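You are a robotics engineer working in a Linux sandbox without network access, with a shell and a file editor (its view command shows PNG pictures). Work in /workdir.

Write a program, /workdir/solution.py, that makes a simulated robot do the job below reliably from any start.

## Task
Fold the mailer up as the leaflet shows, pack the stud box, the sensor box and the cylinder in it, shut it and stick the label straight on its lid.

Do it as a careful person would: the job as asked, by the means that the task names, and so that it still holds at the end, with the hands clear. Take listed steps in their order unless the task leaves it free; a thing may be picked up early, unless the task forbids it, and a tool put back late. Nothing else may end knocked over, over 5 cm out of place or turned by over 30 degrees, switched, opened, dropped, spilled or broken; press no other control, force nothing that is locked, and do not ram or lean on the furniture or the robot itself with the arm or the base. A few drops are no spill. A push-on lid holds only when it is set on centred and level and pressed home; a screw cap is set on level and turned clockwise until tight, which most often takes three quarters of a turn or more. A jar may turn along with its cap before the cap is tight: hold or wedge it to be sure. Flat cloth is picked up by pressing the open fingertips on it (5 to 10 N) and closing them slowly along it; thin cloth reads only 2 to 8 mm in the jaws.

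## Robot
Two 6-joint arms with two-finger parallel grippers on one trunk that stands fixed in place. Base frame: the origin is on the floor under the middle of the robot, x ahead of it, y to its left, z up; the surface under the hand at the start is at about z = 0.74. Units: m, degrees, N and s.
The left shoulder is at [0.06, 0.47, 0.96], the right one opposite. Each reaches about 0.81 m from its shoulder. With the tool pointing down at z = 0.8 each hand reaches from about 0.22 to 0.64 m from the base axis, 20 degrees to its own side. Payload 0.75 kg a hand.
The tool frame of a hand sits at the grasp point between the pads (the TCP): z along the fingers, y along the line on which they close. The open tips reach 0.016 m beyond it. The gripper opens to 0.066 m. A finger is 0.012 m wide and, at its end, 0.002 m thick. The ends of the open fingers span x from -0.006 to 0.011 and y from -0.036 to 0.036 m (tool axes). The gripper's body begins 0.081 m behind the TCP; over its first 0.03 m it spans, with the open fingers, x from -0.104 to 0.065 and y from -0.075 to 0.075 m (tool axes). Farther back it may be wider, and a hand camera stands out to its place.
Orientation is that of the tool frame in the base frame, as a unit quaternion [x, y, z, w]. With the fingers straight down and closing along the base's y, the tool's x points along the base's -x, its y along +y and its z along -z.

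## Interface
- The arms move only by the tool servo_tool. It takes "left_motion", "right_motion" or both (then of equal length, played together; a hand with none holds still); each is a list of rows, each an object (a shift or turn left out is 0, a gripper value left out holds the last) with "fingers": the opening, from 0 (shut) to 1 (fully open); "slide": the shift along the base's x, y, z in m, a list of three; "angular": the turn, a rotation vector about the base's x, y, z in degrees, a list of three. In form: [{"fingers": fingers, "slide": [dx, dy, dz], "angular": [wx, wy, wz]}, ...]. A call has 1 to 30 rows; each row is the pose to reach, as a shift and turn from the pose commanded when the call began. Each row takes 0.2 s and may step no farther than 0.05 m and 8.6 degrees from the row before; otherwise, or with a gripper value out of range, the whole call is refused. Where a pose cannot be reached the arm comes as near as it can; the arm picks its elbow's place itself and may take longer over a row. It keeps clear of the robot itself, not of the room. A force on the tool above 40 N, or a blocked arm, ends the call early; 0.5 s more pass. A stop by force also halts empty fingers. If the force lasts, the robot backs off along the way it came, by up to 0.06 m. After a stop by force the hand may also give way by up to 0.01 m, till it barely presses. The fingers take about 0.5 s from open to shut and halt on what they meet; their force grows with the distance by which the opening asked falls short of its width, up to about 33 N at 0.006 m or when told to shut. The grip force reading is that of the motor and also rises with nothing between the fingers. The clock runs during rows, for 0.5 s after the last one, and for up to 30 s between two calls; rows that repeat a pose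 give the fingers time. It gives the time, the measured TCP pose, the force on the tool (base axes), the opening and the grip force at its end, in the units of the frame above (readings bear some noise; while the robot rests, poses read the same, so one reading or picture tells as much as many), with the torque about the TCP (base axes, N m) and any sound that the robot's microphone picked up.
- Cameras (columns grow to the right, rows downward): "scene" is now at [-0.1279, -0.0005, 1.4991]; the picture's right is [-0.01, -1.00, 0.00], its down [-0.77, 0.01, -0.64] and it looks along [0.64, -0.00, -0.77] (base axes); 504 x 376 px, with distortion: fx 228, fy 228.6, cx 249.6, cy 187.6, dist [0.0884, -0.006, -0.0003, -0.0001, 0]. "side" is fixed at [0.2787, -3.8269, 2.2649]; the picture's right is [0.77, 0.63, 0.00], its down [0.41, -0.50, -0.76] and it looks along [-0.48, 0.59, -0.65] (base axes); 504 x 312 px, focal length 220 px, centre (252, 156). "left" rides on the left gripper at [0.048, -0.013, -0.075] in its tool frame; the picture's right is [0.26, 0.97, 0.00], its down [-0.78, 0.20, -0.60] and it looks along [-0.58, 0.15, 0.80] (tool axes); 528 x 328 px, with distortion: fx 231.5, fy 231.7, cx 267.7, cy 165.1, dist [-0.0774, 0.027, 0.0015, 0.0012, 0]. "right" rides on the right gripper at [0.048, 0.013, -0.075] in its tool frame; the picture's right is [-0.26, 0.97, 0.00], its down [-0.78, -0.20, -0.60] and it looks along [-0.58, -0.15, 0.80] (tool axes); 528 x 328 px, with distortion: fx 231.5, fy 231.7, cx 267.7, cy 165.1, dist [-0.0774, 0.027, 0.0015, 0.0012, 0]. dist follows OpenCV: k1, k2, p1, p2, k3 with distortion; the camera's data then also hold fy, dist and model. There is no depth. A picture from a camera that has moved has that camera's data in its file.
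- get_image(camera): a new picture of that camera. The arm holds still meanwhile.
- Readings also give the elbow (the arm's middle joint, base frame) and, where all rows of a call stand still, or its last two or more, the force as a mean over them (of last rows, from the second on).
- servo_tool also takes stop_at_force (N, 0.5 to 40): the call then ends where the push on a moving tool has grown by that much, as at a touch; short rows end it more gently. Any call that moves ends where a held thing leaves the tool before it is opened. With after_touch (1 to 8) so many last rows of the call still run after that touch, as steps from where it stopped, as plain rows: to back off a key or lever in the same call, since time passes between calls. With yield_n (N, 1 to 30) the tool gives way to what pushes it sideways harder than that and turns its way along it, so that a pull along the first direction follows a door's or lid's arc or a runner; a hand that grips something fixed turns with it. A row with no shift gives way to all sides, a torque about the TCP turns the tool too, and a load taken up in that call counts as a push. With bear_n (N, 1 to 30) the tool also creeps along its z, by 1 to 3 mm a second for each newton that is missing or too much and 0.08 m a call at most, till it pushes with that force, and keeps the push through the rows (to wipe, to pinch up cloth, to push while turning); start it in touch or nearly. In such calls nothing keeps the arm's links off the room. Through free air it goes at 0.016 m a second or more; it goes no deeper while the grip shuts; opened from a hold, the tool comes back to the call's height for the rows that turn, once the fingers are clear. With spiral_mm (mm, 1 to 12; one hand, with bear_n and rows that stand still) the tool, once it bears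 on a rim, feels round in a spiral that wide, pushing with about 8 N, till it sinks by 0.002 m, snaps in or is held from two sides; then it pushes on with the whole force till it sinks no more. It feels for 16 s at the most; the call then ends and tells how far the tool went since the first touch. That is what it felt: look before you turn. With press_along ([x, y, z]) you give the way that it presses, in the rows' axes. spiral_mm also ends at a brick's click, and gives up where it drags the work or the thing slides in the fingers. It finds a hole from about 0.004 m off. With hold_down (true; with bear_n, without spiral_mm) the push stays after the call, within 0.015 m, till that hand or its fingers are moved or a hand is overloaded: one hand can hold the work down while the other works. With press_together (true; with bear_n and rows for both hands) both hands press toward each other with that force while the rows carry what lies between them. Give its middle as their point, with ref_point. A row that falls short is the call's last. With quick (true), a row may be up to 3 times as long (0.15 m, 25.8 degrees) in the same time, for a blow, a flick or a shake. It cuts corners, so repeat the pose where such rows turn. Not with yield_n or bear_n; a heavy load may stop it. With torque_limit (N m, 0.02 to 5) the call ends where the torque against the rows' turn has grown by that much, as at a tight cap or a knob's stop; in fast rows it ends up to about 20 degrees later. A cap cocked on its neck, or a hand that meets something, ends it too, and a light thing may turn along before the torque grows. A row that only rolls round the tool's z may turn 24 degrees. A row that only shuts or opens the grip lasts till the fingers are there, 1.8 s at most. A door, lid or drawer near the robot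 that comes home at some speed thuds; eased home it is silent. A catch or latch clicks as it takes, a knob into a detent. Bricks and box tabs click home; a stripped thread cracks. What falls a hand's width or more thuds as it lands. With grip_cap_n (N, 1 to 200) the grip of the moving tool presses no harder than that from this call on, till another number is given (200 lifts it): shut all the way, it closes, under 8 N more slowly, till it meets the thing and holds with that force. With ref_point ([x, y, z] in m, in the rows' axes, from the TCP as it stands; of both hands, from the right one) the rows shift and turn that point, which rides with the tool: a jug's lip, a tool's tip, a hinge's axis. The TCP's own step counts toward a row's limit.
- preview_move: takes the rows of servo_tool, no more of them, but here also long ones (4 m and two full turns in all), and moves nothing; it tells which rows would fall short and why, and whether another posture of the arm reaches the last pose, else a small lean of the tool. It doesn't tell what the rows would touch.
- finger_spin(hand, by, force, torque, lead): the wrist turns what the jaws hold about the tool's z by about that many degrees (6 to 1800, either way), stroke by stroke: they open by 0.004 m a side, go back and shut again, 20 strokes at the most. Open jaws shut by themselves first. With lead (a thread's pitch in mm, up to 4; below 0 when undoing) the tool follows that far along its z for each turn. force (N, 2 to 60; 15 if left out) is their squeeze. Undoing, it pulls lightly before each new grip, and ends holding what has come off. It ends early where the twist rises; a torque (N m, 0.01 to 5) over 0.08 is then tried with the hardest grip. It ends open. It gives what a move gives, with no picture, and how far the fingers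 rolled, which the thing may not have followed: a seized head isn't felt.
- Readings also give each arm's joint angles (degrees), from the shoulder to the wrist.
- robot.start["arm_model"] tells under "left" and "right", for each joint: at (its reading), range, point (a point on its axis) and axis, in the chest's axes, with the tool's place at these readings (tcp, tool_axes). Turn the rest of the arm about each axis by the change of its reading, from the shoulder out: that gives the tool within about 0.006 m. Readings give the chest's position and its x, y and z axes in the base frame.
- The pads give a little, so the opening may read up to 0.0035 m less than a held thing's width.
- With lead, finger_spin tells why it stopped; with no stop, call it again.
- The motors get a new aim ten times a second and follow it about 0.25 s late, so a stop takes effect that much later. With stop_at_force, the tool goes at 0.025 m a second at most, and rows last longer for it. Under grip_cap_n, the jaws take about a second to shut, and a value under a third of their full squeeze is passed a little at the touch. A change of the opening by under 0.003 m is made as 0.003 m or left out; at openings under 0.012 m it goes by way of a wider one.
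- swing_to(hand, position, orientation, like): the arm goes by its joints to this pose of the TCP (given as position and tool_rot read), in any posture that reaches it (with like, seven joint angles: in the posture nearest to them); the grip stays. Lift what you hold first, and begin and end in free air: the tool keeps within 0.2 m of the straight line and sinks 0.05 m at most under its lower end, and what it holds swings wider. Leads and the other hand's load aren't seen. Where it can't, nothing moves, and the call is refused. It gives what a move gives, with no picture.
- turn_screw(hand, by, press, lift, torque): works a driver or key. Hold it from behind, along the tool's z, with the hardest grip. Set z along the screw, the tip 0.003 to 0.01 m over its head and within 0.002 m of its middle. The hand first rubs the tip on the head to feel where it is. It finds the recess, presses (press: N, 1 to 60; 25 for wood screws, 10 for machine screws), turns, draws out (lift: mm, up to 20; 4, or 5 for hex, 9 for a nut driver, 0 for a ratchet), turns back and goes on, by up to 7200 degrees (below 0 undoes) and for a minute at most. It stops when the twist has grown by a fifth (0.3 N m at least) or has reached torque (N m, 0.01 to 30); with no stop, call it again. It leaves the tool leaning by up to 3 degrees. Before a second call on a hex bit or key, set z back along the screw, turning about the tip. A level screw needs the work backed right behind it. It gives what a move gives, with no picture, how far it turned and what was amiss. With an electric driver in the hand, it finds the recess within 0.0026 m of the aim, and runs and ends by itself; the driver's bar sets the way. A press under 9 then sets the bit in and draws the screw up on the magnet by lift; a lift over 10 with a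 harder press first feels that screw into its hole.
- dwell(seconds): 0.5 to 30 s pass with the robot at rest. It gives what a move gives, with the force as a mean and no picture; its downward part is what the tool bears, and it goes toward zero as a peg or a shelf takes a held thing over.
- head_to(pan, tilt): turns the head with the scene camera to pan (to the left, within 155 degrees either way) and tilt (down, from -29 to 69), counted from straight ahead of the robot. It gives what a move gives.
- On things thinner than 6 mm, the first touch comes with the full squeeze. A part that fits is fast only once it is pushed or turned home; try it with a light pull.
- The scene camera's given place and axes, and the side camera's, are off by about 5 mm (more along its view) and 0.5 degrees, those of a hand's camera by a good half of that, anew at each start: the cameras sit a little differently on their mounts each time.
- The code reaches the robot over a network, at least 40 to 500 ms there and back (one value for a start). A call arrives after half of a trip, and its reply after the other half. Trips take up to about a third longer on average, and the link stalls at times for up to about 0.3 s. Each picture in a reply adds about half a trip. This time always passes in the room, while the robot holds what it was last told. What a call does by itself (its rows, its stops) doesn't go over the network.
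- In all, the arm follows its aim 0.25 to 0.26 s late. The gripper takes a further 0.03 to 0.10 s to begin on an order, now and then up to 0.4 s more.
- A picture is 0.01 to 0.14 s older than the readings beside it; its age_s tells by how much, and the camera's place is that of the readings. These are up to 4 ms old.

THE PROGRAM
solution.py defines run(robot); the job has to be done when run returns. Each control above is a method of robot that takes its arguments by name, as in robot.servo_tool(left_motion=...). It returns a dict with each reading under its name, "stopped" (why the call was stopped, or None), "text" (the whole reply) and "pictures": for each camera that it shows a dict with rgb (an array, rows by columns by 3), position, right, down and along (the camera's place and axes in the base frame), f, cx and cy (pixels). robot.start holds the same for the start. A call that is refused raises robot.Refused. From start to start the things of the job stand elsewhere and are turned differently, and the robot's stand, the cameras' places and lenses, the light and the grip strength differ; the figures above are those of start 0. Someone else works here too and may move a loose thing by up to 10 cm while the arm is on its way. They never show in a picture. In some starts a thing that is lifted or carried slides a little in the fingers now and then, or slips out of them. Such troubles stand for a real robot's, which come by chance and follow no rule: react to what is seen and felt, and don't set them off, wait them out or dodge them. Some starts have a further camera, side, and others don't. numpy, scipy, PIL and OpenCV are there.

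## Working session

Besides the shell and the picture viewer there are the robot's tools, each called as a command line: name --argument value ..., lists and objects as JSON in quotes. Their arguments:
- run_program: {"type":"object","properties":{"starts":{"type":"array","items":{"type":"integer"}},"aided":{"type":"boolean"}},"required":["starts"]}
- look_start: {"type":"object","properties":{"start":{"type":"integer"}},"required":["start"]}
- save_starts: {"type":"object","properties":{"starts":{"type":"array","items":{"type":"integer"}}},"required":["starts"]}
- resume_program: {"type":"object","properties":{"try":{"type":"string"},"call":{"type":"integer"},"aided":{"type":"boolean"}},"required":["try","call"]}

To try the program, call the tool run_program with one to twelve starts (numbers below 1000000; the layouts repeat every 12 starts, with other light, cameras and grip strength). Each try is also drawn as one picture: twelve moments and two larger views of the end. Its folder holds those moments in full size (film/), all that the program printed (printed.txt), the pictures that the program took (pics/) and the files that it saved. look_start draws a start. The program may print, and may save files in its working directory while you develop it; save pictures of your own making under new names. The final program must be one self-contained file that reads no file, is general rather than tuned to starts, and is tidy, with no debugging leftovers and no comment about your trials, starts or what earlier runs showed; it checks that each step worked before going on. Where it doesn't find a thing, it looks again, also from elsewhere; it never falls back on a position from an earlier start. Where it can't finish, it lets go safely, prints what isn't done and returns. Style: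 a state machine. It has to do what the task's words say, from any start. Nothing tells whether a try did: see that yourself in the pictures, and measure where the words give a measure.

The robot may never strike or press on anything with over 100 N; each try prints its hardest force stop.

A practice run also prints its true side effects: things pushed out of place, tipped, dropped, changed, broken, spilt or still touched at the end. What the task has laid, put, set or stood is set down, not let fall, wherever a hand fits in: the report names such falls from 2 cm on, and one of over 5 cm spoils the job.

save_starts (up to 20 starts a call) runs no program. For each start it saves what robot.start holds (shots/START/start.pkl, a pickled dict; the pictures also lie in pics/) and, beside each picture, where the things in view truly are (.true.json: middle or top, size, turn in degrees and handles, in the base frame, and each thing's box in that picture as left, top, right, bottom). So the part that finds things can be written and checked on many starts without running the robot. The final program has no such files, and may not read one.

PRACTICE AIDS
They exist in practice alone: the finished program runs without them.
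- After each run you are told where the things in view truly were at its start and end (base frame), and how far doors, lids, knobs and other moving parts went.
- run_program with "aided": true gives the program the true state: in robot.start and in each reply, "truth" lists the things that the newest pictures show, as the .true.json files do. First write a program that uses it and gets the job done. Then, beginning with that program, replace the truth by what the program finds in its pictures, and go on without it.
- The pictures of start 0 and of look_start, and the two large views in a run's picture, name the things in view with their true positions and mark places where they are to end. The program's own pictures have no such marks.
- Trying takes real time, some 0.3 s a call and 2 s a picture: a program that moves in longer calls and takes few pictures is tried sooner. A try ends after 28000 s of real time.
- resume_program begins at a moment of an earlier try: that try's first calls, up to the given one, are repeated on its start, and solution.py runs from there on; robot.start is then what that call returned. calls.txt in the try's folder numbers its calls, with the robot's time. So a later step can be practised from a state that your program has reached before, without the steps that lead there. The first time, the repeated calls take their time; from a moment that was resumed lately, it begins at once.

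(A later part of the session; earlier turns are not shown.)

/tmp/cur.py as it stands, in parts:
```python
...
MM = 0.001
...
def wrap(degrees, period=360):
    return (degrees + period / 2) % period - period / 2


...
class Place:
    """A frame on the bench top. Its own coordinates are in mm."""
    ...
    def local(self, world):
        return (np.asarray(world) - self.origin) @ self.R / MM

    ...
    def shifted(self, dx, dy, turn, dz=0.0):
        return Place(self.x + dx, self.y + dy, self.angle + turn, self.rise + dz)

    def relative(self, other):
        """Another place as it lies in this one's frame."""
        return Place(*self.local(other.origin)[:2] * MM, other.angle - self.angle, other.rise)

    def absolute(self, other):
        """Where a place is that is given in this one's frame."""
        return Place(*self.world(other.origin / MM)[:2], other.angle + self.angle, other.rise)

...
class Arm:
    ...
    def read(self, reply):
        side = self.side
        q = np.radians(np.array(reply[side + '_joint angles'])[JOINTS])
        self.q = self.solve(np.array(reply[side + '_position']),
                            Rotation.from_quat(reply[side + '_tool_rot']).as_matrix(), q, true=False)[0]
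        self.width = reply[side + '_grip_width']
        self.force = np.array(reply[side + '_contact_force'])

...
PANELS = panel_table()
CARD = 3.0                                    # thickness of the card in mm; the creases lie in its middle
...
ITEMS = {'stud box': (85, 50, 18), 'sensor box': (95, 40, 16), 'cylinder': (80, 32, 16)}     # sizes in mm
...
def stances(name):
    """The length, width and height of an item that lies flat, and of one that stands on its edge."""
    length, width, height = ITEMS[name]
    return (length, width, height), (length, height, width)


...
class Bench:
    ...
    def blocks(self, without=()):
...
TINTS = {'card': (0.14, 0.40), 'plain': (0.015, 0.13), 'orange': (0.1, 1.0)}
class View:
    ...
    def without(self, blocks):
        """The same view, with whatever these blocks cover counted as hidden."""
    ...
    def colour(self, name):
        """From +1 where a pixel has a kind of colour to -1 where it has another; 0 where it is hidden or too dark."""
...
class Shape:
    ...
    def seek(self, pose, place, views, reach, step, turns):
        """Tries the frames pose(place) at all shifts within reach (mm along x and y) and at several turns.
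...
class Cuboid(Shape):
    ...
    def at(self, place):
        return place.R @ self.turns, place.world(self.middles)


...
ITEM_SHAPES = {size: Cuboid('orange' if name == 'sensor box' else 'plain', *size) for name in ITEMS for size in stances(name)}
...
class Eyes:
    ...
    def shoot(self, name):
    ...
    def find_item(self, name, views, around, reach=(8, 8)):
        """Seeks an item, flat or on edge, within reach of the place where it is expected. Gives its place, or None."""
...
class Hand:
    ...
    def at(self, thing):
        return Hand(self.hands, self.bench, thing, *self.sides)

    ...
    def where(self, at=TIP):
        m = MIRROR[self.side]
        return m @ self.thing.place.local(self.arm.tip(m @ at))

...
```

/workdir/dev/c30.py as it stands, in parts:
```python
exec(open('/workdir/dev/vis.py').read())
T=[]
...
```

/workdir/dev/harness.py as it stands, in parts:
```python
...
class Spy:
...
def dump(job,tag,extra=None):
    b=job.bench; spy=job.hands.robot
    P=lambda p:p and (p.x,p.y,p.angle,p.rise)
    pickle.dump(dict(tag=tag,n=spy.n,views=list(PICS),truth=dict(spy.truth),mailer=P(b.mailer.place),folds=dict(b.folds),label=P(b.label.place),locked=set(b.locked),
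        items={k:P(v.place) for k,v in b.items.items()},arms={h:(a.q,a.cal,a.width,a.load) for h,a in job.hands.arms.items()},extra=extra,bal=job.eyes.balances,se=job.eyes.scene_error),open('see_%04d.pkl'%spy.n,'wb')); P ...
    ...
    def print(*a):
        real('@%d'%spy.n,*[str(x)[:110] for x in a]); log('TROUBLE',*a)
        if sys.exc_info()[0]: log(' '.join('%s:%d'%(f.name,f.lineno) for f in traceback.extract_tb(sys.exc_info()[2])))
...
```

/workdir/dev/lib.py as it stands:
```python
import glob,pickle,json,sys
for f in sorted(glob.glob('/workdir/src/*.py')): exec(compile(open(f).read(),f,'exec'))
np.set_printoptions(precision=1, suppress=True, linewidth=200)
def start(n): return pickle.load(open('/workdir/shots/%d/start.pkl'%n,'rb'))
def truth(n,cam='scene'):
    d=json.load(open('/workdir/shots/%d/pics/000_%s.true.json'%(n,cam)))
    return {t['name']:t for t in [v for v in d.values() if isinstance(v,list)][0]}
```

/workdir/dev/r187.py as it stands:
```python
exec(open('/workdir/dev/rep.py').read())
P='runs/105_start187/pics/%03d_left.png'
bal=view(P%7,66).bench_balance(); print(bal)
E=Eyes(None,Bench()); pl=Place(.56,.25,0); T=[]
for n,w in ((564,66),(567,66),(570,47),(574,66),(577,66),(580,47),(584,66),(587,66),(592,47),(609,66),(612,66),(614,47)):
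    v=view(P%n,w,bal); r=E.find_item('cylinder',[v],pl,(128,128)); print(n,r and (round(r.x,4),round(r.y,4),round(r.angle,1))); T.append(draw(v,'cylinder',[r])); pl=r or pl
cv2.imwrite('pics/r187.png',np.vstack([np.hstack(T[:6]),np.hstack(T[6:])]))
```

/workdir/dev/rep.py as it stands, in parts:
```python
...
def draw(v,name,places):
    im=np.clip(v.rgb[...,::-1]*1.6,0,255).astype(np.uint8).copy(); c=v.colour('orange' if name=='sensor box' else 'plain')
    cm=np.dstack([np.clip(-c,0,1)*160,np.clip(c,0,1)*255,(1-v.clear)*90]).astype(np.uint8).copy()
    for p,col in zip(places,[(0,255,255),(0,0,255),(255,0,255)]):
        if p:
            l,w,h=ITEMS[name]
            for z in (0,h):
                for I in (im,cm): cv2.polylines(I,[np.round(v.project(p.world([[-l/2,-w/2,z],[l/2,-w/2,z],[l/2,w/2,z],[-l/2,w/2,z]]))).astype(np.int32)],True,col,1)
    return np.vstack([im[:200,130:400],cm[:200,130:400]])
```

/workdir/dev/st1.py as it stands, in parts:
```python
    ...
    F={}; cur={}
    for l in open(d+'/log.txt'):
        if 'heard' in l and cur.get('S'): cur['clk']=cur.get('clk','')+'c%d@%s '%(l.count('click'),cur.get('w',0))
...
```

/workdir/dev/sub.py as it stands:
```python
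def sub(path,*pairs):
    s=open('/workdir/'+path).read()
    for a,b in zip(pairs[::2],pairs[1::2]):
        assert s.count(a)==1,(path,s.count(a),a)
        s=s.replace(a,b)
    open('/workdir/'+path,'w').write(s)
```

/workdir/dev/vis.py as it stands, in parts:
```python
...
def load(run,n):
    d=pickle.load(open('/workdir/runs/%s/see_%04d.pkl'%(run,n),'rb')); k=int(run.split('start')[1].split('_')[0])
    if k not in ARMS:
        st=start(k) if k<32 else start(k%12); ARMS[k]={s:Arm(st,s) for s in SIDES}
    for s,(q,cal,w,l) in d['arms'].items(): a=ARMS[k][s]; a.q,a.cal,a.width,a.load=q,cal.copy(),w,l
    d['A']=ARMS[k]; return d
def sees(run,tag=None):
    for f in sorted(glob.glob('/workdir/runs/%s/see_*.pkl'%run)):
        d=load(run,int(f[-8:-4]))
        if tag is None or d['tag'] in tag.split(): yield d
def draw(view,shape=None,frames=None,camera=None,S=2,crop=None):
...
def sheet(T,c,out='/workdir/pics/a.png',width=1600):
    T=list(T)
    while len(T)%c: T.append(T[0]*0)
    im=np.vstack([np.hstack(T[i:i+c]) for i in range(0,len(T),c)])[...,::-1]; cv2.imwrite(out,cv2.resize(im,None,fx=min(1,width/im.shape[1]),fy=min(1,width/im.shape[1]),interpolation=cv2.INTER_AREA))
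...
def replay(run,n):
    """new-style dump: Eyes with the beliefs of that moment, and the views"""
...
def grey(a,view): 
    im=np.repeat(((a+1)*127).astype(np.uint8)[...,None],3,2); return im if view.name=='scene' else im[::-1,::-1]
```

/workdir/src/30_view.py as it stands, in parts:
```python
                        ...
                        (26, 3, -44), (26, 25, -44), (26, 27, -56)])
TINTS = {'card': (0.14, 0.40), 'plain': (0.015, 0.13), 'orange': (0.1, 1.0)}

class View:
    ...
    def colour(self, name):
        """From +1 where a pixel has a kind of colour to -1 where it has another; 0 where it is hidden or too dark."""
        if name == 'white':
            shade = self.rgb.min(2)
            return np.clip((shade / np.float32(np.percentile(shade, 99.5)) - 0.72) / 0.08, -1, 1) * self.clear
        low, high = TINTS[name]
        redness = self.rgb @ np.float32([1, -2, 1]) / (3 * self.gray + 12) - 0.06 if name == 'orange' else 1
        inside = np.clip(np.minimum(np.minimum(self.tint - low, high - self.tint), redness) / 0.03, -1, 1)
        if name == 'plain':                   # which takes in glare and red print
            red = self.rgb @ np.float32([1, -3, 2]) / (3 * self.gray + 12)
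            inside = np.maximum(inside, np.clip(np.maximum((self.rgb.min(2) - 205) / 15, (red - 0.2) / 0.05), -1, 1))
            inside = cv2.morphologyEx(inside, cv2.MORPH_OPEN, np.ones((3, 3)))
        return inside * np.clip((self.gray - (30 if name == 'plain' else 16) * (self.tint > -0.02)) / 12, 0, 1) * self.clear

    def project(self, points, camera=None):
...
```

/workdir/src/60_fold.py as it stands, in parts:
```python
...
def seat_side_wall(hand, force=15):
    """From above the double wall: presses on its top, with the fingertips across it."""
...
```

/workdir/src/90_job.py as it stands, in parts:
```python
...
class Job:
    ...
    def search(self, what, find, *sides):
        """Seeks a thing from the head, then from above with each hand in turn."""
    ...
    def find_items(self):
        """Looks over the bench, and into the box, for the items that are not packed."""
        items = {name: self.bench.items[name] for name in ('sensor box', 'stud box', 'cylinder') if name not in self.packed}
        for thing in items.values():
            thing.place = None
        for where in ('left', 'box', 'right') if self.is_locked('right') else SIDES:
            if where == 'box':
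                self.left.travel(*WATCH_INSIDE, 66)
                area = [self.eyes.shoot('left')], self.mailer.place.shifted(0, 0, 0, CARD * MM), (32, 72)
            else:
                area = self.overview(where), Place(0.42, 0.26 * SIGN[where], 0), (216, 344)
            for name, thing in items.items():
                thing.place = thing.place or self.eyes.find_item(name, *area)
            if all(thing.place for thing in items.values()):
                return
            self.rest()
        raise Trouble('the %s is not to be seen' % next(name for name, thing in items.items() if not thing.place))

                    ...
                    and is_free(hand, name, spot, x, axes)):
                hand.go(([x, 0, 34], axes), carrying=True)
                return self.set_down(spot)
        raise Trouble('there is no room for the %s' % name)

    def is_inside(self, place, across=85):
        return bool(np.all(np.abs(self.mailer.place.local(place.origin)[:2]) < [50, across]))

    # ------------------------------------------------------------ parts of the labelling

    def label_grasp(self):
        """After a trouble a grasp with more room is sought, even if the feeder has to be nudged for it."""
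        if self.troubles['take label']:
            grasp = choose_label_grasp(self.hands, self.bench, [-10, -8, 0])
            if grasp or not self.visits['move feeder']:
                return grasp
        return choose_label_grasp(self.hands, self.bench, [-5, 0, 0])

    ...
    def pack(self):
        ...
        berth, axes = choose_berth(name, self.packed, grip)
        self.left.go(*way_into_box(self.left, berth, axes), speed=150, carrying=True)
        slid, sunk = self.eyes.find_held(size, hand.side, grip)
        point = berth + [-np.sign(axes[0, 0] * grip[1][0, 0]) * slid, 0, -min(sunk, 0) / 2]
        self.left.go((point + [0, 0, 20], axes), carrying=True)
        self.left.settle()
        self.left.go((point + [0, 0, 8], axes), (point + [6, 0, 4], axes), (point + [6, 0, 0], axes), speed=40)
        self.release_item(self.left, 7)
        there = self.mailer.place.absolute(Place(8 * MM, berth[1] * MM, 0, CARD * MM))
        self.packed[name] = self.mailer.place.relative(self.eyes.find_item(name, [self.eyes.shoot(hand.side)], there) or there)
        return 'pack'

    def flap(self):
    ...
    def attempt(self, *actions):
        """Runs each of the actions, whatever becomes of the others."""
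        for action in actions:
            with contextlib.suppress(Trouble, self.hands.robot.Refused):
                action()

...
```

```bash
cd /workdir && cat > dev/v50.py <<'E'
exec(open('/workdir/dev/vis.py').read())
import collections,os
part=int(sys.argv[1]); rows=[]
runs=sorted(glob.glob('runs/09[589]_start*'))[part::2]
for r in runs:
    run=r[5:]; log=open(r+'/log.txt').read()
    m=re.search(r'off \[\s*(\S+)\s+(\S+)\s*\]',log); off=np.array([float(m[1]),float(m[2])])*MM if m else np.zeros(2)
    for f in sorted(glob.glob(r+'/see_*.pkl')):
        d=pickle.load(open(f,'rb'))
        if d['tag']!='item': continue
        d,E,V=replay(run,int(f[-8:-4])); V=[v for v in V if v.name=='left']
        if not V: continue
        wide=len(V)>1
        for name in ('stud box','cylinder'):
            t=d['truth'].get(name)
            if not t or t['n']<d['n']-8 or not wide and name!=d['extra']: continue
            true=Place(*(np.array(t['centre'][:2])+off),wrap(t['yaw'],180),CARD*MM*(t['centre'][2]>.7505))
            if wide and true.y<.2: continue
            out=[]
            for hi in (.13,.16):
                TINTS['plain']=(.015,hi)
                for k in ITEMS:
                    if wide: E.bench.items[k].place=None
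                if wide:
                    for k in ('sensor box','stud box','cylinder'):
                        tk=d['truth'].get(k)
                        if k==name: break
                        if tk: E.bench.items[k].place=Place(*(np.array(tk['centre'][:2])+off),tk['yaw'])
                a=(Place(.42,.26,0),(216,344)) if wide else (true.shifted(.004,-.003,3),(8,8) if true.rise else (128,128))
                p=E.find_item(name,V,*a)
                out.append((np.hypot(*true.local(p.origin)[:2]),abs(wrap(p.angle-true.angle,180))) if p else (999,99))
            rows.append((run,d['n'],name,'wide' if wide else 'box' if true.rise else 'near',out))
pickle.dump(rows,open('/tmp/v50_%d.pkl'%part,'wb'))
E
(OMP_NUM_THREADS=1 python3 dev/v50.py 0 & OMP_NUM_THREADS=1 python3 dev/v50.py 1; wait); cat > /tmp/s.py <<'E'
import pickle,numpy as np,collections
R=sum((pickle.load(open('/tmp/v50_%d.pkl'%k,'rb')) for k in (0,1)),[])
G=collections.defaultdict(list)
for r in R: G[r[2],r[3]].append(r[4])
for k,v in G.items():
    v=np.array(v); print(k,len(v),'old',np.round(np.percentile(v[:,0,0],[50,90,100]),1),'new',np.round(np.percentile(v[:,1,0],[50,90,100]),1),'ang',np.round(np.percentile(v[:,:,1],90,axis=0),1))
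for r in R:
    if abs(r[4][0][0]-r[4][1][0])>3: print(r[:4],np.round(r[4],1).tolist())
E
python3 /tmp/s.py
```

```text
('stud box', 'wide') 36 old [3.8 6.2 6.9] new [3.7 6.2 6.9] ang [0.9 0.9]
('cylinder', 'wide') 37 old [ 4.4  8.1 11. ] new [ 4.1  8.1 10.5] ang [1.6 1.8]
('cylinder', 'near') 109 old [3.3 6.  7.4] new [ 3.4  6.2 30.1] ang [1.1 1.1]
('stud box', 'near') 97 old [3.3 5.7 6.8] new [3.4 5.7 6.8] ang [0.7 0.7]
('stud box', 'box') 21 old [1.8 3.8 4.6] new [1.8 3.8 4.4] ang [0.9 0.9]
('cylinder', 'box') 21 old [999. 999. 999.] new [999. 999. 999.] ang [99. 99.]
('098_start148', 500, 'cylinder', 'near') [[3.5, 0.0], [30.1, 85.5]]
('099_start162', 536, 'cylinder', 'box') [[999.0, 99.0], [3.4, 0.0]]
('099_start164', 462, 'cylinder', 'box') [[999.0, 99.0], [4.8, 0.8]]
('099_start166', 500, 'cylinder', 'box') [[999.0, 99.0], [3.3, 0.6]]
('099_start165', 35, 'cylinder', 'wide') [[7.3, 1.5], [3.5, 2.3]]
```

```bash
cd /workdir && cat > dev/v51.py <<'E'
exec(open('/workdir/dev/vis.py').read())
R=sum((pickle.load(open('/tmp/v50_%d.pkl'%k,'rb')) for k in (0,1)),[])
C=[('098_start148',500)]+[r[:2] for r in R if r[2:4]==('cylinder','box') and r[4][1][0]>100][:5]
T=[]; TINTS['plain']=(.015,.16)
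for run,n in C:
    d,E,V=replay(run,n); v=[v for v in V if v.name=='left'][0]; t=d['truth']['cylinder']; p=Place(*t['centre'][:2],t['yaw'],t['centre'][2]-.748)
    v=v.without(E.bench.blocks(without=['cylinder','bench','deck',*PANELS]).values()); sh=ITEM_SHAPES[ITEMS['cylinder']]
    print(run,n,t['centre'],E.bench.items['cylinder'].place and vars(E.bench.items['cylinder'].place)['x'],[round(float(ITEM_SHAPES[s].seek(ITEM_SHAPES[s].at,p,[v],(24,24),4,np.arange(-24,25,6))[0]),2) for s in stances('cylinder')])
    T+=[draw(v,sh,sh.at(p),S=1),grey(v.colour('plain'),v)]
sheet(T,4,width=1700)
E
python3 dev/v51.py
```

```text
098_start148 500 [0.511, 0.301, 0.748] 0.54584410924237 [0.53, 0.4]
098_start148 528 [0.362, 0.022, 0.751] None [0.12, -0.06]
098_start150 471 [0.359, 0.022, 0.751] None [0.07, -0.06]
098_start152 493 [0.362, 0.02, 0.751] None [0.32, 0.09]
098_start154 502 [0.366, 0.02, 0.751] None [0.25, 0.07]
099_start156 541 [0.369, 0.018, 0.751] None [0.2, 0.05]
```

View /workdir/pics/a.png

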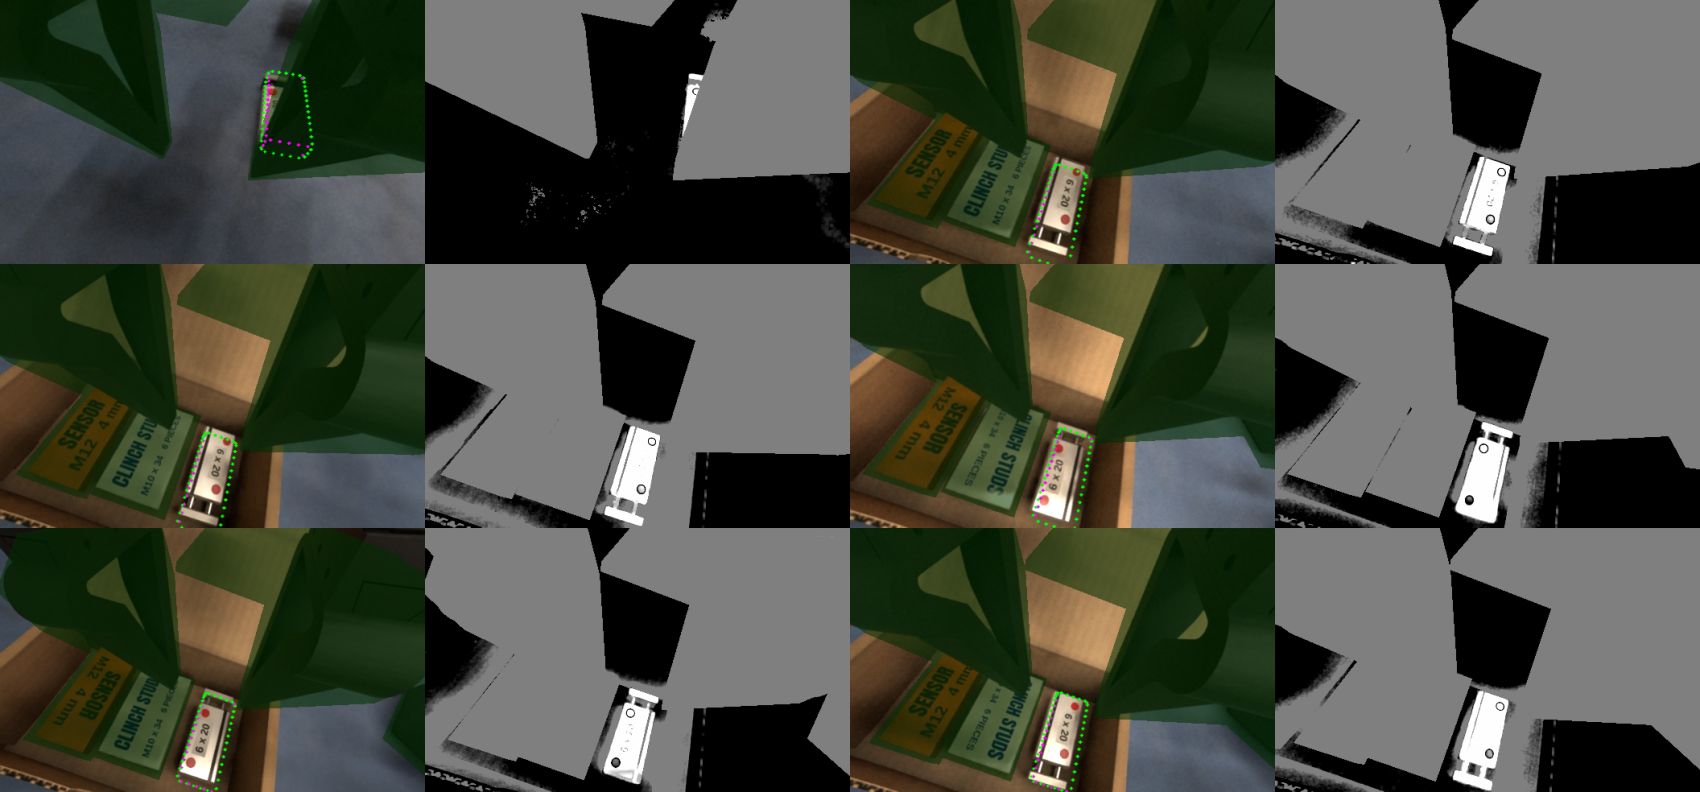

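```bash
cd /workdir && cp -r src old/src_ctx18 && python3 - <<'E'
exec(open('dev/sub.py').read())
sub('src/30_view.py',"'plain': (0.015, 0.13)","'plain': (0.015, 0.16)",
"""        return inside * np.clip((self.gray - (30 if name == 'plain' else 16) * (self.tint > -0.02)) / 12, 0, 1) * self.clear
""","""        too_dark = np.where((name == 'plain') & (self.tint < high), 30, 16) * (self.tint > -0.02)
        return inside * np.clip((self.gray - np.float32(too_dark)) / 12, 0, 1) * self.clear
""")
E
cp /tmp/v50_0.pkl /tmp/v50_old0.pkl; cp /tmp/v50_1.pkl /tmp/v50_old1.pkl
sed -i 's/for hi in (.13,.16):/for hi in (.15,.16):/' dev/v50.py
(OMP_NUM_THREADS=1 python3 dev/v50.py 0 & OMP_NUM_THREADS=1 python3 dev/v50.py 1; wait); python3 /tmp/s.py; python3 dev/v51.py; python3 dev/r187.py | tr -d '\n' | sed 's/np.float64//g'
```

```text
('stud box', 'wide') 36 old [3.7 6.2 6.9] new [3.7 6.2 6.9] ang [0.8 0.9]
('cylinder', 'wide') 37 old [ 4.4  8.2 10.7] new [ 4.1  8.1 10.5] ang [1.6 1.8]
('cylinder', 'near') 109 old [ 3.4  6.1 30.1] new [ 3.4  6.2 30.1] ang [1.1 1.1]
('stud box', 'near') 97 old [3.4 5.7 6.8] new [3.4 5.7 6.8] ang [0.7 0.7]
('stud box', 'box') 21 old [1.9 3.8 4.4] new [1.9 3.8 4.4] ang [0.9 0.9]
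('cylinder', 'box') 21 old [  3.3   5.6 999. ] new [  3.4   5.6 999. ] ang [1.9 1.9]
('099_start165', 35, 'cylinder', 'wide') [[7.3, 1.8], [3.5, 2.3]]
098_start148 500 [0.511, 0.301, 0.748] 0.54584410924237 [0.53, 0.4]
098_start150 471 [0.359, 0.022, 0.751] None [0.26, 0.06]
[1.1 1.  0.9]564 ((0.506), (0.2538), (-27.4))567 ((0.5067), (0.255), (-26.2))570 ((0.5065), (0.2531), (-26.5))574 ((0.5074), (0.2524), (-27.2))577 ((0.5068), (0.2545), (-26.1))580 ((0.5064), (0.2533), (-26.7))584 ((0.5074), (0.2524), (-26.9))587 ((0.5065), (0.2552), (-26.0))592 ((0.5066), (0.2533), (-26.6))609 ((0.507), (0.2525), (-26.8))612 ((0.5078), (0.2525), (-27.4))614 ((0.5081), (0.2516), (-26.5))
```

```bash
cd /workdir && sed -n '/^def astride/,$p' src/60_fold.py; for r in runs/098_* runs/099_*; do echo -n "${r:14} "; grep -o "Lwt=[0-9]*\|Rt=[0-9]*\|Lt=[0-9]*" $r/log.txt | awk -F= '{a[$1]=$2} END{for(k in a) printf "%s=%s ",k,a[k]}'; echo -n "; "; done
```

```text
def astride(lean=0):
    """Tool axes for a finger on either side of a side wall, with the wrist leaning outward and away from the lid."""
    return rot('y', -12) @ attitude(0, 0, lean)


def upright_end_wall(hand, end, wall, ear):
    """Takes an end wall by its folded ear and presses that ear down on the floor, which stands the wall upright."""
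    s, name = (1 if end == 'back' else -1), 'left %s ear' % end

    def at_ear(wall, ear, rise=0):
        axes = rot('y', s * (90 - wall) - 13 * (1 + s)) @ DOWN
        return on_panel(name, {end: wall, name: ear}, s * 88, 128) - rise * axes[:, 2], axes

    hand.travel(*at_ear(wall, ear, 50), 36)
    hand.settle()
    hand.go(at_ear(wall, ear))
    hand.sweep((*at_ear(wall, 90), 0), speed=5)
    hand.grip(0)
    if hand.opening() < 1:
        raise Trouble('the %s ear could not be gripped' % end)
    hand.go(at_ear((wall + 91) / 2, 90), at_ear(91, 90), speed=20, load=[NO_LOAD, [0, 0, -10]])


def lift_inner_wall(hand):
    """Catches the rim of a flat inner wall and bends it up, so that it stays clear of the bench.

    The crease is bent no farther than it has to be: a soft one would later take the bend that is meant for the top strip."""
    axes, centre, angles, more = attitude(0, 0, 11), SIDE_RIDGE - [0, 1.5, 0], range(4, 69, 4), range(72, 89, 4)
    at = pad(axes, OUTWARD, 42)
    found = hand.lift_edge([0, 230], OUTWARD, axes, 42, [(polar(centre, OUTWARD, 60.5, a), axes) for a in angles],
                           strut(OUTWARD, angles, 8, 2))
    if hand.arm.miss()[2] < -2.5 * MM:        # the rim has slipped past the fingertip, so the wall lags
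        hand.go(*[(polar(centre + found, OUTWARD, 60.5, a), axes) for a in more], at=at, speed=50, load=strut(OUTWARD, more, 8, 2))
    hand.go(*[(polar(centre, OUTWARD, r, a), axes) for r, a in ((62, 65), (66, 50), (85, 48))], at=at, load=[NO_LOAD] * 5)


def holding_inner_wall(outer):
    """Where the inner wall is held while the outer wall stands at an angle."""
    return polar(polar(SIDE_FOOT, OUTWARD, 69.5, outer), OUTWARD, 35, 65 + outer / 3.6), astride(25 - outer / 3.6)


def pinch_inner_wall(hand, outer, rolled):
    """Takes the lifted inner wall by its faces."""
    ridge, (held, axes) = polar(SIDE_FOOT, OUTWARD, 69.5, outer), holding_inner_wall(outer)
    point = polar(ridge, OUTWARD, 35, outer + rolled + 6)
    opening = max(2 * abs((polar(ridge, OUTWARD, 62, outer + rolled) - point) @ axes[:, 1]) + 18, 44)
    hand.travel(point - 55 * axes[:, 2], axes, opening)
    hand.settle()
    hand.go((point, axes))
    hand.sweep((held, axes, 0), speed=15)
    hand.grip(0)


def crease_side_wall(hand):
    """Stands the side up by the pinched inner wall, then clamps the top strip and bends the crease under it."""
    hand.go(*map(holding_inner_wall, range(10, 91, 10)), speed=70)
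    if hand.lag() > 20:
        hand.go(*map(holding_inner_wall, (60, 30, 0)), speed=70)
        raise Trouble('the %s side is caught on an ear' % hand.side)
    hand.grip(0, cap=4)
    hand.go(([0, 98, 65], astride()), speed=40, load=[[0, 0, -6]] * 6)
    hand.relax()
    hand.grip(12)
    hand.go(([0, 98, 63.5], astride()), speed=20)
    hand.settle()
    hand.grip(0)
    hand.go(*[(polar(SIDE_FOOT, OUTWARD, 63, a), astride(lean)) for a, lean in
              ((75, -3), (60, -6), (45, -9), (30, -12), (12, -15), (30, -12), (45, -9), (60, -6), (75, -3), (88, 0),
               (70, 5), (50, 10))], speed=70)
    hand.grip(44)
    hand.back_off(85)


def rolling(outer, rolled, depth, lean, opening=None):
    """One fingertip on the inner wall's far face; unless an opening is given, the other one backs the outer wall."""
    axes, inner, face = astride(lean), on_inner_wall(outer, rolled, depth), polar(NO_LOAD, OUTWARD, 1, outer - 90)
    opening = (4.5 - (inner - SIDE_FOOT) @ face) / (axes[:, 1] @ face) if opening is None else opening
    return inner + axes[:, 1] * opening / 2, axes, opening


def raise_side_wall(hand, outer, rolled):
    """Pushes a creased side up against the ears, and its top strip over them."""
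    steps = ((45, 50, 16, 30, 20), (60, 54, 15, 30, 24), (75, 58, 14, 30, 30), (88, 64, 13, 30, 34), (90, 80, 13, 30, 32))
    if rolled > 75:
        steps = ((outer, rolled, 24, 60, 50), (outer, rolled, 24, 60), (outer / 2 + 45, rolled, 20, 46))
    point, axes, opening = rolling(*steps[0])
    hand.travel(point + [0, 45, 60], axes, opening)
    hand.go((point + [0, 40, 0], axes))
    hand.sweep(*[rolling(*step) for step in steps], rolling(90, max(rolled, 95), 13, 30))


def ease_back_wall(hand):
    """Lets the held back wall lean out a little, so that the top strip can pass down inside it."""
    hand.relax()
    turn = rot('y', 5.5)
    hand.go((BACK_FOOT + turn @ (hand.where() - BACK_FOOT), turn @ hand.axes()), speed=10)


def roll_side_wall(hand):
    """Pushes the inner wall over and down, close to its crease so that the top strip turns as well."""
    hand.sweep(*[rolling(90, *step) for step in ((120, 14, 28), (135, 16, 22), (145, 26, 12), (150, 42, 0))], speed=30)


def squeeze_side_wall(hand):
    """Squeezes the double wall low down, which brings its tabs over their slots."""
    hand.sweep(([0, 83, 17], astride(), 36), speed=30)
    hand.sweep(([0, 95, 17], astride(), 0), speed=12)


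def nip_side_wall(hand):
    """Lets the double wall go and nips it again higher up, which is often enough to send its tabs home."""
    hand.grip(30)
    hand.go(([0, 95, 28], astride()))
    hand.settle()
    hand.grip(0, rows=5)


def wipe_side_wall(hand, squeeze=6):
    """Strokes the nipped double wall downward, bearing on its inner face, which draws the tabs into their slots."""
    hand.grip(0, cap=squeeze)
    hand.go(([0, 97.5, 8], astride()), speed=20, load=[[0, 2, -squeeze], [0, 3, -1.7 * squeeze]])
    hand.relax()


def leave_side_wall(hand):
    hand.grip(30)
    hand.go(([0, 95, 85], astride()))


def seat_side_wall(hand, force=15):
    """From above the double wall: presses on its top, with the fingertips across it."""
    axes = attitude(-90, 0, -2)
    hand.go(([0, 93, 82], axes), opening=20)
    hand.settle()
    hand.go(([0, 93, 66], axes), speed=30)
    hand.press([0, 0, -force])
    hand.let_go([0, 0, 40])


def hold_side_wall(hand):
    """Takes a double wall by its faces."""
    hand.travel([0, 95, 100], astride(), 34)
    hand.go(([0, 95, 36], astride()))
    hand.settle()
    hand.grip(0, rows=5)
144 Rt=73 Lt=89 ; 145 Rt=91 Lt=92 ; 146 Rt=87 Lt=89 ; 147 Rt=92 Lt=87 ; 148 Rt=91 Lt=89 ; 149 Rt=38 Lt=83 ; 150 Rt=92 Lt=82 ; 151 Rt=92 Lt=87 ; 152 Rt=90 Lt=86 ; 153 Rt=92 Lt=86 ; 154 Rt=92 Lt=91 ; 155 Rt=92 Lt=90 ; 156 Rt=89 Lt=91 ; 157 Rt=83 Lt=91 ; 158 ; 159 Rt=93 Lt=91 ; 160 Rt=94 Lt=91 ; 161 Rt=84 Lt=91 ; 162 Rt=91 Lt=93 ; 163 Rt=93 Lt=92 ; 164 Rt=91 Lt=91 ; 165 Rt=92 Lt=92 ; 166 Rt=92 Lt=93 ; 167 Rt=92 Lt=90 ; 
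```

```bash
cd /workdir && for s in 156 157 160 163; do echo == $s; sed -n '/=== right lock/,/=== pack/p' runs/099_start$s/log.txt | cut -c1-150 | grep -v "travel\|relax"; done | head -90
```

```text
== 156
=== right lock call 427 t=816
429 lock_side.raise_side_wall m(2,0,1,a-0,t0)  | r(1,-193,67)e(-0,1,3)f(0,-1,2)w21
430 raise_side_wall.sweep m(1,0,1,a-0,t0) Rbe=90 Ri=29 Ro=90 Rt=53 | r(3,-90,66)e(2,1,5)f(-4,-6,3)w27
431 roll_side_wall.sweep m(2,0,1,a-0,t0) Ri=43 Rt=98 | r(3,-85,36)e(3,1,7)f(-2,-5,4)w33
432 squeeze_side_wall.sweep m(2,0,1,a-0,t0) Ri=47 | r(3,-84,25)e(3,-1,8)f(-2,-9,6)w36
433 squeeze_side_wall.sweep m(3,3,1,a-0,t0) Ri=109 Rt=71 | r(5,-95,25)e(5,0,8)f(6,8,2)w8
434 nip_side_wall.grip m(3,3,1,a-0,t0) Ri=93 | r(3,-95,26)e(3,0,9)f(-2,-2,-1)w31
435 lock_side.nip_side_wall m(3,3,1,a-0,t0)  | r(2,-95,30)e(2,-0,2)f(0,1,-2)w31
439 nip_side_wall.grip m(2,0,1,a-0,t0) Ri=110 | r(0,-98,25)e(0,-1,0)f(-3,-3,4)w9
440 wipe_side_wall.grip m(2,0,1,a-0,t0)  | r(0,-97,25)e(0,-1,0)f(-3,-3,5)w9
   [441] heard: click, click
441 lock_side.wipe_side_wall m(2,0,1,a-0,t0) Ri=99 Rt=81 | r(1,-97,18)e(1,0,10)f(-4,-3,16)w9
443 leave_side_wall.grip m(2,0,1,a-0,t0)  | r(5,-98,22)e(3,-1,4)f(3,5,-2)w30
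444 lock_side.leave_side_wall m(2,0,1,a-0,t0)  | r(1,-96,86)e(1,-1,1)f(1,1,-3)w30
445 lock_side.seat_side_wall m(2,0,1,a-0,t0)  | r(2,-94,85)e(2,-1,3)f(-6,-9,0)w20
449 lock_side.seat_side_wall m(2,0,1,a-0,t0)  | r(-0,-92,67)e(-0,1,1)f(1,1,4)w20
450 seat_side_wall.press m(2,0,1,a-0,t0) Ri=91 Rt=89 | r(0,-91,65)e(0,2,-1)f(-3,-6,15)w20
452 seat_side_wall.let_go m(2,0,1,a-0,t0)  | r(-1,-91,100)e(-1,0,-5)f(-3,-5,-1)w20
456 SEE (0.3559, 0.1250, 1.7)  ; m(2,0,1,a-1,t0)  | 
457 right_lock.put_box m(1,2,1,a1,t0)  | l(-2,98,33)e(-2,3,-4)f(-4,4,5)w9
459 put_box.grip m(1,2,1,a1,t0)  | l(-3,98,32)e(-0,-0,-1)f(0,-1,1)w30
460 put_box.back_off m(1,2,1,a1,t0)  | l(-20,97,112)e(-1,-1,1)f(0,0,-3)w30
465 SEE (0.3548, 0.0829, 0.8) li:-43 ; m(1,-0,1,a0,t0)  | 
=== pack call 465 t=889
== 157
=== right lock call 409 t=786
411 lock_side.raise_side_wall m(-1,-1,1,a-0,t0)  | r(2,-192,66)e(1,1,2)f(-0,-0,2)w20
412 raise_side_wall.sweep m(-1,-1,1,a-0,t0) Ri=30 Ro=90 Rt=49 | r(5,-89,68)e(3,2,7)f(-2,-2,3)w28
413 roll_side_wall.sweep m(-1,-1,1,a-0,t0) Ri=46 Rt=96 | r(3,-85,35)e(3,1,6)f(-4,-8,3)w33
414 squeeze_side_wall.sweep m(-1,-0,1,a-0,t0) Ri=49 Rt=99 | r(3,-83,24)e(3,-0,7)f(-2,-8,6)w35
415 squeeze_side_wall.sweep m(-0,2,1,a1,t0) Ri=110 Rt=70 | r(6,-94,26)e(6,1,9)f(2,1,-3)w8
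416 nip_side_wall.grip m(-0,2,1,a1,t0)  | r(5,-94,26)e(5,1,9)f(1,3,-1)w30
417 lock_side.nip_side_wall m(-0,2,1,a1,t0)  | r(2,-98,27)e(2,-3,-1)f(1,-0,-2)w30
421 nip_side_wall.grip m(-1,-0,2,a-0,t0)  | r(-3,-97,24)e(-2,1,-0)f(-1,-1,-0)w9
422 wipe_side_wall.grip m(-1,-0,2,a-0,t0)  | r(-3,-97,24)e(-2,1,-0)f(-1,-1,0)w9
   [423] heard: click, click
423 lock_side.wipe_side_wall m(-1,-0,1,a-0,t0) Ri=100 Rt=80 | r(-1,-96,17)e(-1,1,9)f(-3,0,16)w9
425 leave_side_wall.grip m(-2,-1,1,a-0,t0)  | r(-3,-96,19)e(-2,0,2)f(2,1,-3)w30
426 lock_side.leave_side_wall m(-2,-1,1,a-0,t0)  | r(-2,-91,92)e(-2,4,7)f(0,-1,-2)w30
427 lock_side.seat_side_wall m(-2,-1,1,a-0,t0)  | r(0,-90,88)e(0,3,6)f(-5,-8,0)w20
430 lock_side.seat_side_wall m(-2,-1,1,a-0,t0)  | r(-0,-93,68)e(-0,0,2)f(1,1,2)w20
431 seat_side_wall.press m(-2,-1,1,a-0,t0) Ri=97 Rt=83 | r(-1,-93,67)e(-1,0,1)f(2,3,14)w20
433 seat_side_wall.let_go m(-2,-1,1,a-0,t0)  | r(-1,-92,110)e(-0,1,3)f(2,4,-2)w20
437 SEE (0.3509, 0.1080, 0.2)  ; m(-1,-1,1,a-0,t0)  | 
438 right_lock.put_box m(-5,0,1,a0,t0)  | l(-1,97,34)e(-1,2,-3)f(-3,7,10)w9
440 put_box.grip m(-4,-1,1,a0,t0)  | l(-1,96,33)e(-0,-1,-1)f(-2,3,1)w30
441 put_box.back_off m(-4,-1,1,a0,t0)  | l(-18,94,112)e(-1,-2,-1)f(1,-0,-2)w30
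446 SEE (0.3523, 0.0792, 0.4) li:-44 ; m(-1,-0,1,a-0,t0) Rbe=90 | 
=== pack call 446 t=857
== 160
=== right lock call 436 t=919
438 lock_side.raise_side_wall m(-2,-1,1,a1,t0)  | r(-0,-189,63)e(-1,4,-1)f(2,1,2)w20
439 raise_side_wall.sweep m(-1,0,1,a1,t0) Rbe=90 Rfe=90 Ri=23 Ro=90 Rt=64 | r(2,-90,63)e(1,1,1)f(-5,-12,7)w28
440 roll_side_wall.sweep m(-1,0,1,a1,t0) Ri=43 Rt=99 | r(2,-84,30)e(2,1,1)f(-1,-4,6)w35
441 squeeze_side_wall.sweep m(-1,0,1,a1,t0) Ri=49 | r(4,-84,20)e(4,-1,3)f(-5,-15,8)w36
442 squeeze_side_wall.sweep m(-1,2,1,a1,t0) Ri=90 Rt=79 | r(5,-92,19)e(5,3,2)f(3,5,0)w18
443 nip_side_wall.grip m(-1,2,1,a1,t0) Ri=81 | r(3,-92,19)e(3,3,2)f(3,6,-2)w30
444 lock_side.nip_side_wall m(-1,1,1,a1,t0) Ri=77 Ro=88 Rt=81 | r(1,-93,29)e(1,2,1)f(4,10,-2)w30
448 nip_side_wall.grip m(-3,-2,1,a1,t0) Ri=97 Ro=90 Rt=74 | r(-3,-97,24)e(-2,-0,0)f(-3,-4,8)w15
449 wipe_side_wall.grip m(-3,-2,1,a1,t0)  | r(-3,-97,24)e(-2,-0,0)f(-3,-2,8)w16
450 lock_side.wipe_side_wall m(-3,-2,1,a1,t0)  | r(-2,-97,7)e(-2,0,-1)f(-0,5,10)w17
452 nip_side_wall.grip m(-3,-2,2,a1,t0) Ri=94 | r(-3,-99,4)e(-1,-2,-3)f(-0,-2,0)w30
453 lock_side.nip_side_wall m(-3,-2,1,a1,t0) Ri=84 Ro=88 | r(-4,-95,25)e(-4,-0,-3)f(-1,-0,-3)w30
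457 nip_side_wall.grip m(-3,-2,2,a1,t0) Ri=91 Ro=90 Rt=77 | r(-0,-96,30)e(1,-1,0)f(1,-2,2)w16
458 wipe_side_wall.grip m(-3,-2,2,a1,t0)  | r(-0,-96,30)e(1,-1,0)f(0,-1,1)w16
459 lock_side.wipe_side_wall m(-3,-3,1,a1,t0) Ri=103 Rt=71 | r(0,-99,2)e(0,-1,-6)f(2,8,12)w15
461 squeeze_side_wall.sweep m(-3,-3,2,a1,t0)  | r(1,-87,13)e(1,-4,-4)f(-5,-11,0)w37
462 squeeze_side_wall.sweep m(-2,-2,2,a1,t0) Ri=96 Rt=76 | r(3,-96,13)e(3,-1,-4)f(2,6,-2)w17
463 nip_side_wall.grip m(-2,-2,1,a1,t0) Ri=92 Rt=73 | r(4,-96,14)e(4,-1,-3)f(2,4,-3)w30
464 lock_side.nip_side_wall m(-2,-2,1,a1,t0) Ri=89 | r(2,-98,23)e(2,-3,-5)f(0,-0,-2)w30
468 nip_side_wall.grip m(-1,-1,1,a2,t0) Ri=109 | r(3,-99,28)e(3,-4,-0)f(-6,-10,5)w9
469 wipe_side_wall.grip m(-1,-1,1,a2,t0)  | r(3,-99,28)e(3,-3,-0)f(-4,-10,6)w9
   [470] heard: click, click
470 lock_side.wipe_side_wall m(-1,-1,1,a2,t0) Ri=98 Rt=82 | r(3,-100,5)e(3,-3,-3)f(2,6,12)w9
472 leave_side_wall.grip m(-1,-2,1,a2,t0)  | r(5,-101,4)e(2,-1,-1)f(-3,-6,2)w30
473 lock_side.leave_side_wall m(-1,-2,1,a2,t0)  | r(-1,-96,82)e(-1,-1,-3)f(0,-1,-3)w30
474 lock_side.seat_side_wall m(-1,-2,1,a2,t0)  | r(2,-94,81)e(2,-1,-1)f(-6,-11,-0)w20
478 lock_side.seat_side_wall m(-1,-2,1,a2,t0)  | r(-0,-92,68)e(0,1,2)f(-1,-1,2)w20
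479 seat_side_wall.press m(-1,-2,1,a2,t0) Ri=86 Rt=94 | r(-0,-92,64)e(-0,1,-2)f(5,8,17)w20
481 seat_side_wall.let_go m(-1,-2,1,a2,t0)  | r(-2,-90,107)e(-1,3,3)f(-0,-1,-2)w20
485 SEE (0.3571, 0.1137, 1.1)  ; m(-2,-1,1,a1,t0)  | 
486 right_lock.put_box m(-0,2,2,a1,t0)  | l(-3,97,33)e(-3,2,-4)f(-2,4,2)w9
488 put_box.grip m(-1,1,1,a1,t0)  | l(-3,97,33)e(-0,-0,0)f(-0,-1,0)w30
489 put_box.back_off m(-1,1,1,a1,t0)  | l(-21,95,111)e(-2,-1,-0)f(0,-1,-4)w30
494 SEE (0.3547, 0.0810, 1.0) li:-45 ; m(-1,0,1,a0,t0)  | 
=== pack call 494 t=1032
== 163
=== right lock call 375 t=719
377 lock_side.raise_side_wall m(-0,-2,1,a1,t0)  | r(3,-192,67)e(2,1,3)f(1,1,2)w20
```

```bash
cd /workdir && python3 - <<'E'
import glob,re
rows=[]
for r in sorted(glob.glob('runs/09[389]_start*')):
    cur={}
    for l in open(r+'/log.txt'):
        before=dict(cur)
        for k,v in re.findall(r'\b([LR]t)=(-?\d+)',l): cur[k]=int(v)
        if 'seat_side_wall.press' in l:
            m=re.search(r'([lr])\((-?\d+),(-?\d+),(-?\d+)\)e\((-?\d+),(-?\d+),(-?\d+)\)f\((-?\d+),(-?\d+),(-?\d+)\)',l.split('|')[1]); k=m[1].upper()+'t'
            rows.append((int(m[10]),k[0],before.get(k),cur.get(k),abs(int(m[3])),r[5:8]+'/'+r[-3:]))
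for x in sorted(rows): print('%d %s %s>%s y%d'%x[:5],end=' | ')
E
```

```text
13 R 81>84 y92 | 14 L 79>90 y93 | 14 L 81>85 y93 | 14 L 82>86 y92 | 14 L 83>87 y93 | 14 L 83>94 y93 | 14 R 80>83 y93 | 14 R 80>93 y92 | 14 R 81>84 y93 | 14 R 85>92 y93 | 14 R 91>91 y93 | 14 R 92>92 y93 | 15 L 80>89 y93 | 15 L 80>90 y93 | 15 L 81>88 y94 | 15 L 81>91 y92 | 15 L 82>84 y94 | 15 R 79>79 y93 | 15 R 79>92 y92 | 15 R 80>86 y92 | 15 R 80>92 y91 | 15 R 81>89 y91 | 15 R 84>87 y92 | 15 R 85>92 y92 | 16 L 79>79 y92 | 16 L 80>80 y92 | 16 L 81>91 y92 | 16 L 82>86 y94 | 16 L 82>87 y93 | 16 L 82>89 y93 | 16 L 84>88 y93 | 16 R 80>87 y93 | 16 R 80>88 y93 | 16 R 83>90 y91 | 17 L 80>91 y91 | 17 L 80>91 y92 | 17 L 80>91 y92 | 17 L 81>86 y93 | 17 L 81>91 y92 | 17 L 81>91 y93 | 17 L 81>91 y93 | 17 L 82>91 y93 | 17 L 83>91 y92 | 17 L 84>93 y93 | 17 R 80>91 y93 | 17 R 81>90 y92 | 17 R 82>87 y92 | 17 R 82>94 y92 | 17 R 85>91 y92 | 17 R 89>92 y95 | 18 L 80>92 y92 | 18 L 82>90 y92 | 18 L 82>91 y94 | 18 L 82>92 y92 | 18 L 83>92 y93 | 18 L 84>92 y94 | 18 R 80>92 y93 | 18 R 81>92 y93 | 18 R 83>92 y92 | 19 L 82>92 y90 | 19 L 83>92 y92 | 19 R 76>92 y92 | 19 R 82>92 y93 | 20 R 80>92 y92 | 20 R 80>92 y93 | 20 R 80>93 y91 | 20 R 81>90 y92 | 22 R 80>92 y90 | 22 R 82>91 y93 | 23 R 77>92 y93 | 23 R 78>93 y92 | 
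```

```bash
cd /workdir && python3 - <<'E'
exec(open('dev/sub.py').read())
sub('src/60_fold.py',"def seat_side_wall(hand, force=15):","def seat_side_wall(hand, force=20):")
sub('src/90_job.py',
"""        there = self.mailer.place.absolute(Place(8 * MM, berth[1] * MM, 0, CARD * MM))
        self.packed[name] = self.mailer.place.relative(self.eyes.find_item(name, [self.eyes.shoot(hand.side)], there) or there)
        return 'pack'
""","""        self.check_packed(name, self.mailer.place.absolute(Place(8 * MM, berth[1] * MM, 0, CARD * MM)))
        return 'pack'
""",
"""    # ------------------------------------------------------------ parts of the labelling
""",
'''    def check_packed(self, name, berth):
        """Looks for an item where it was let go, and failing that everywhere. If it is nowhere else, it lies in the box's shade."""
        thing = self.bench.items[name]
        thing.place = self.eyes.find_item(name, [self.eyes.shoot('left')], berth)
        if not thing.place:
            self.attempt(self.find_items)
        thing.place = thing.place or berth
        if self.is_inside(thing.place):
            self.packed[name] = self.mailer.place.relative(thing.place)

    # ------------------------------------------------------------ parts of the labelling
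''')
E
for f in runs/09[3589]_start*/log.txt; do grep -B0 -A1 "left the tool" $f | grep -v "^--" | paste - - 2>/dev/null | grep -i "pack\|aside\|set_down\|room" | sed "s|^|${f:5:12} |; s/the commanded pose is now the measured one//; s/the held thing left the tool;//" | cut -c1-200; done; grep -l "left the tool" runs/10[15]_*/printed.txt
```

```text
093_start133    [458] stopped in row 7 (left hand):  	458 step.pack m(2,0,1,a-0,t0)  | l(91,274,40)e(-0,0,0)f(0,0,-0)w7 r(12,-239,153)e(0,0,0)f(1,1,0)w66
093_start133 TROUBLE pack: a move was cut short (stopped in row 7 (left hand):  )	step:2280 pack:2110 go:1113 play:1103 played:2423 play:317 send:355
093_start140    [482] stopped in row 5 (left hand):  	482 step.pack m(2,-0,1,a-1,t0)  | l(69,333,39)e(-0,0,0)f(0,-0,-1)w0 r(6,-238,157)e(-0,0,-0)f(1,0,-1)w66
093_start140 TROUBLE pack: a move was cut short (stopped in row 5 (left hand):  )	step:2280 pack:2110 go:1113 play:1103 played:2423 play:317 send:355
093_start141    [500] stopped in row 16 (left hand):  	500 step.pack m(0,0,1,a-1,t0)  | l(-7,160,49)e(0,0,0)f(-2,1,-1)w0 r(16,-234,145)e(0,-0,-0)f(-0,0,0)w66
093_start141 TROUBLE pack: a move was cut short (stopped in row 16 (left hand):  )	step:2280 pack:2110 go:1113 play:1103 played:2423 play:317 send:355
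093_start143    [46] stopped in row 8 (left hand):  	46 set_aside.set_down m(0,0,1,a0,t0)  | l(4,436,17)e(0,0,0)f(1,2,3)w32 r(-59,-477,235)e(-0,0,0)f(1,-0,1)w66
093_start143 TROUBLE make room: a move was cut short (stopped in row 8 (left hand):  )	step:2280 make_room:1990 set_aside:1955 set_down:1938 go:1113 play:1103 played:2423 play:317 send:355
098_start155    [46] stopped in row 3 (left hand):  	46 make_room.set_aside m(0,0,1,a0,t0)  | l(74,310,35)e(0,-0,0)f(0,-1,0)w0 r(-59,-477,232)e(0,0,0)f(2,-1,1)w66
098_start155 TROUBLE make room: a move was cut short (stopped in row 3 (left hand):  )	step:2353 make_room:2043 set_aside:2007 go:1132 play:1122 played:2495 play:323 send:361
098_start155    [516] stopped in row 3 (left hand):  	516 step.pack m(2,1,1,a-1,t0)  | l(52,320,40)e(0,-0,0)f(1,0,0)w0 r(11,-237,156)e(0,0,-0)f(-0,-1,-0)w66
098_start155 TROUBLE pack: a move was cut short (stopped in row 3 (left hand):  )	step:2353 pack:2160 go:1132 play:1122 played:2495 play:323 send:361
runs/101_start172/printed.txt
runs/105_start186/printed.txt
```

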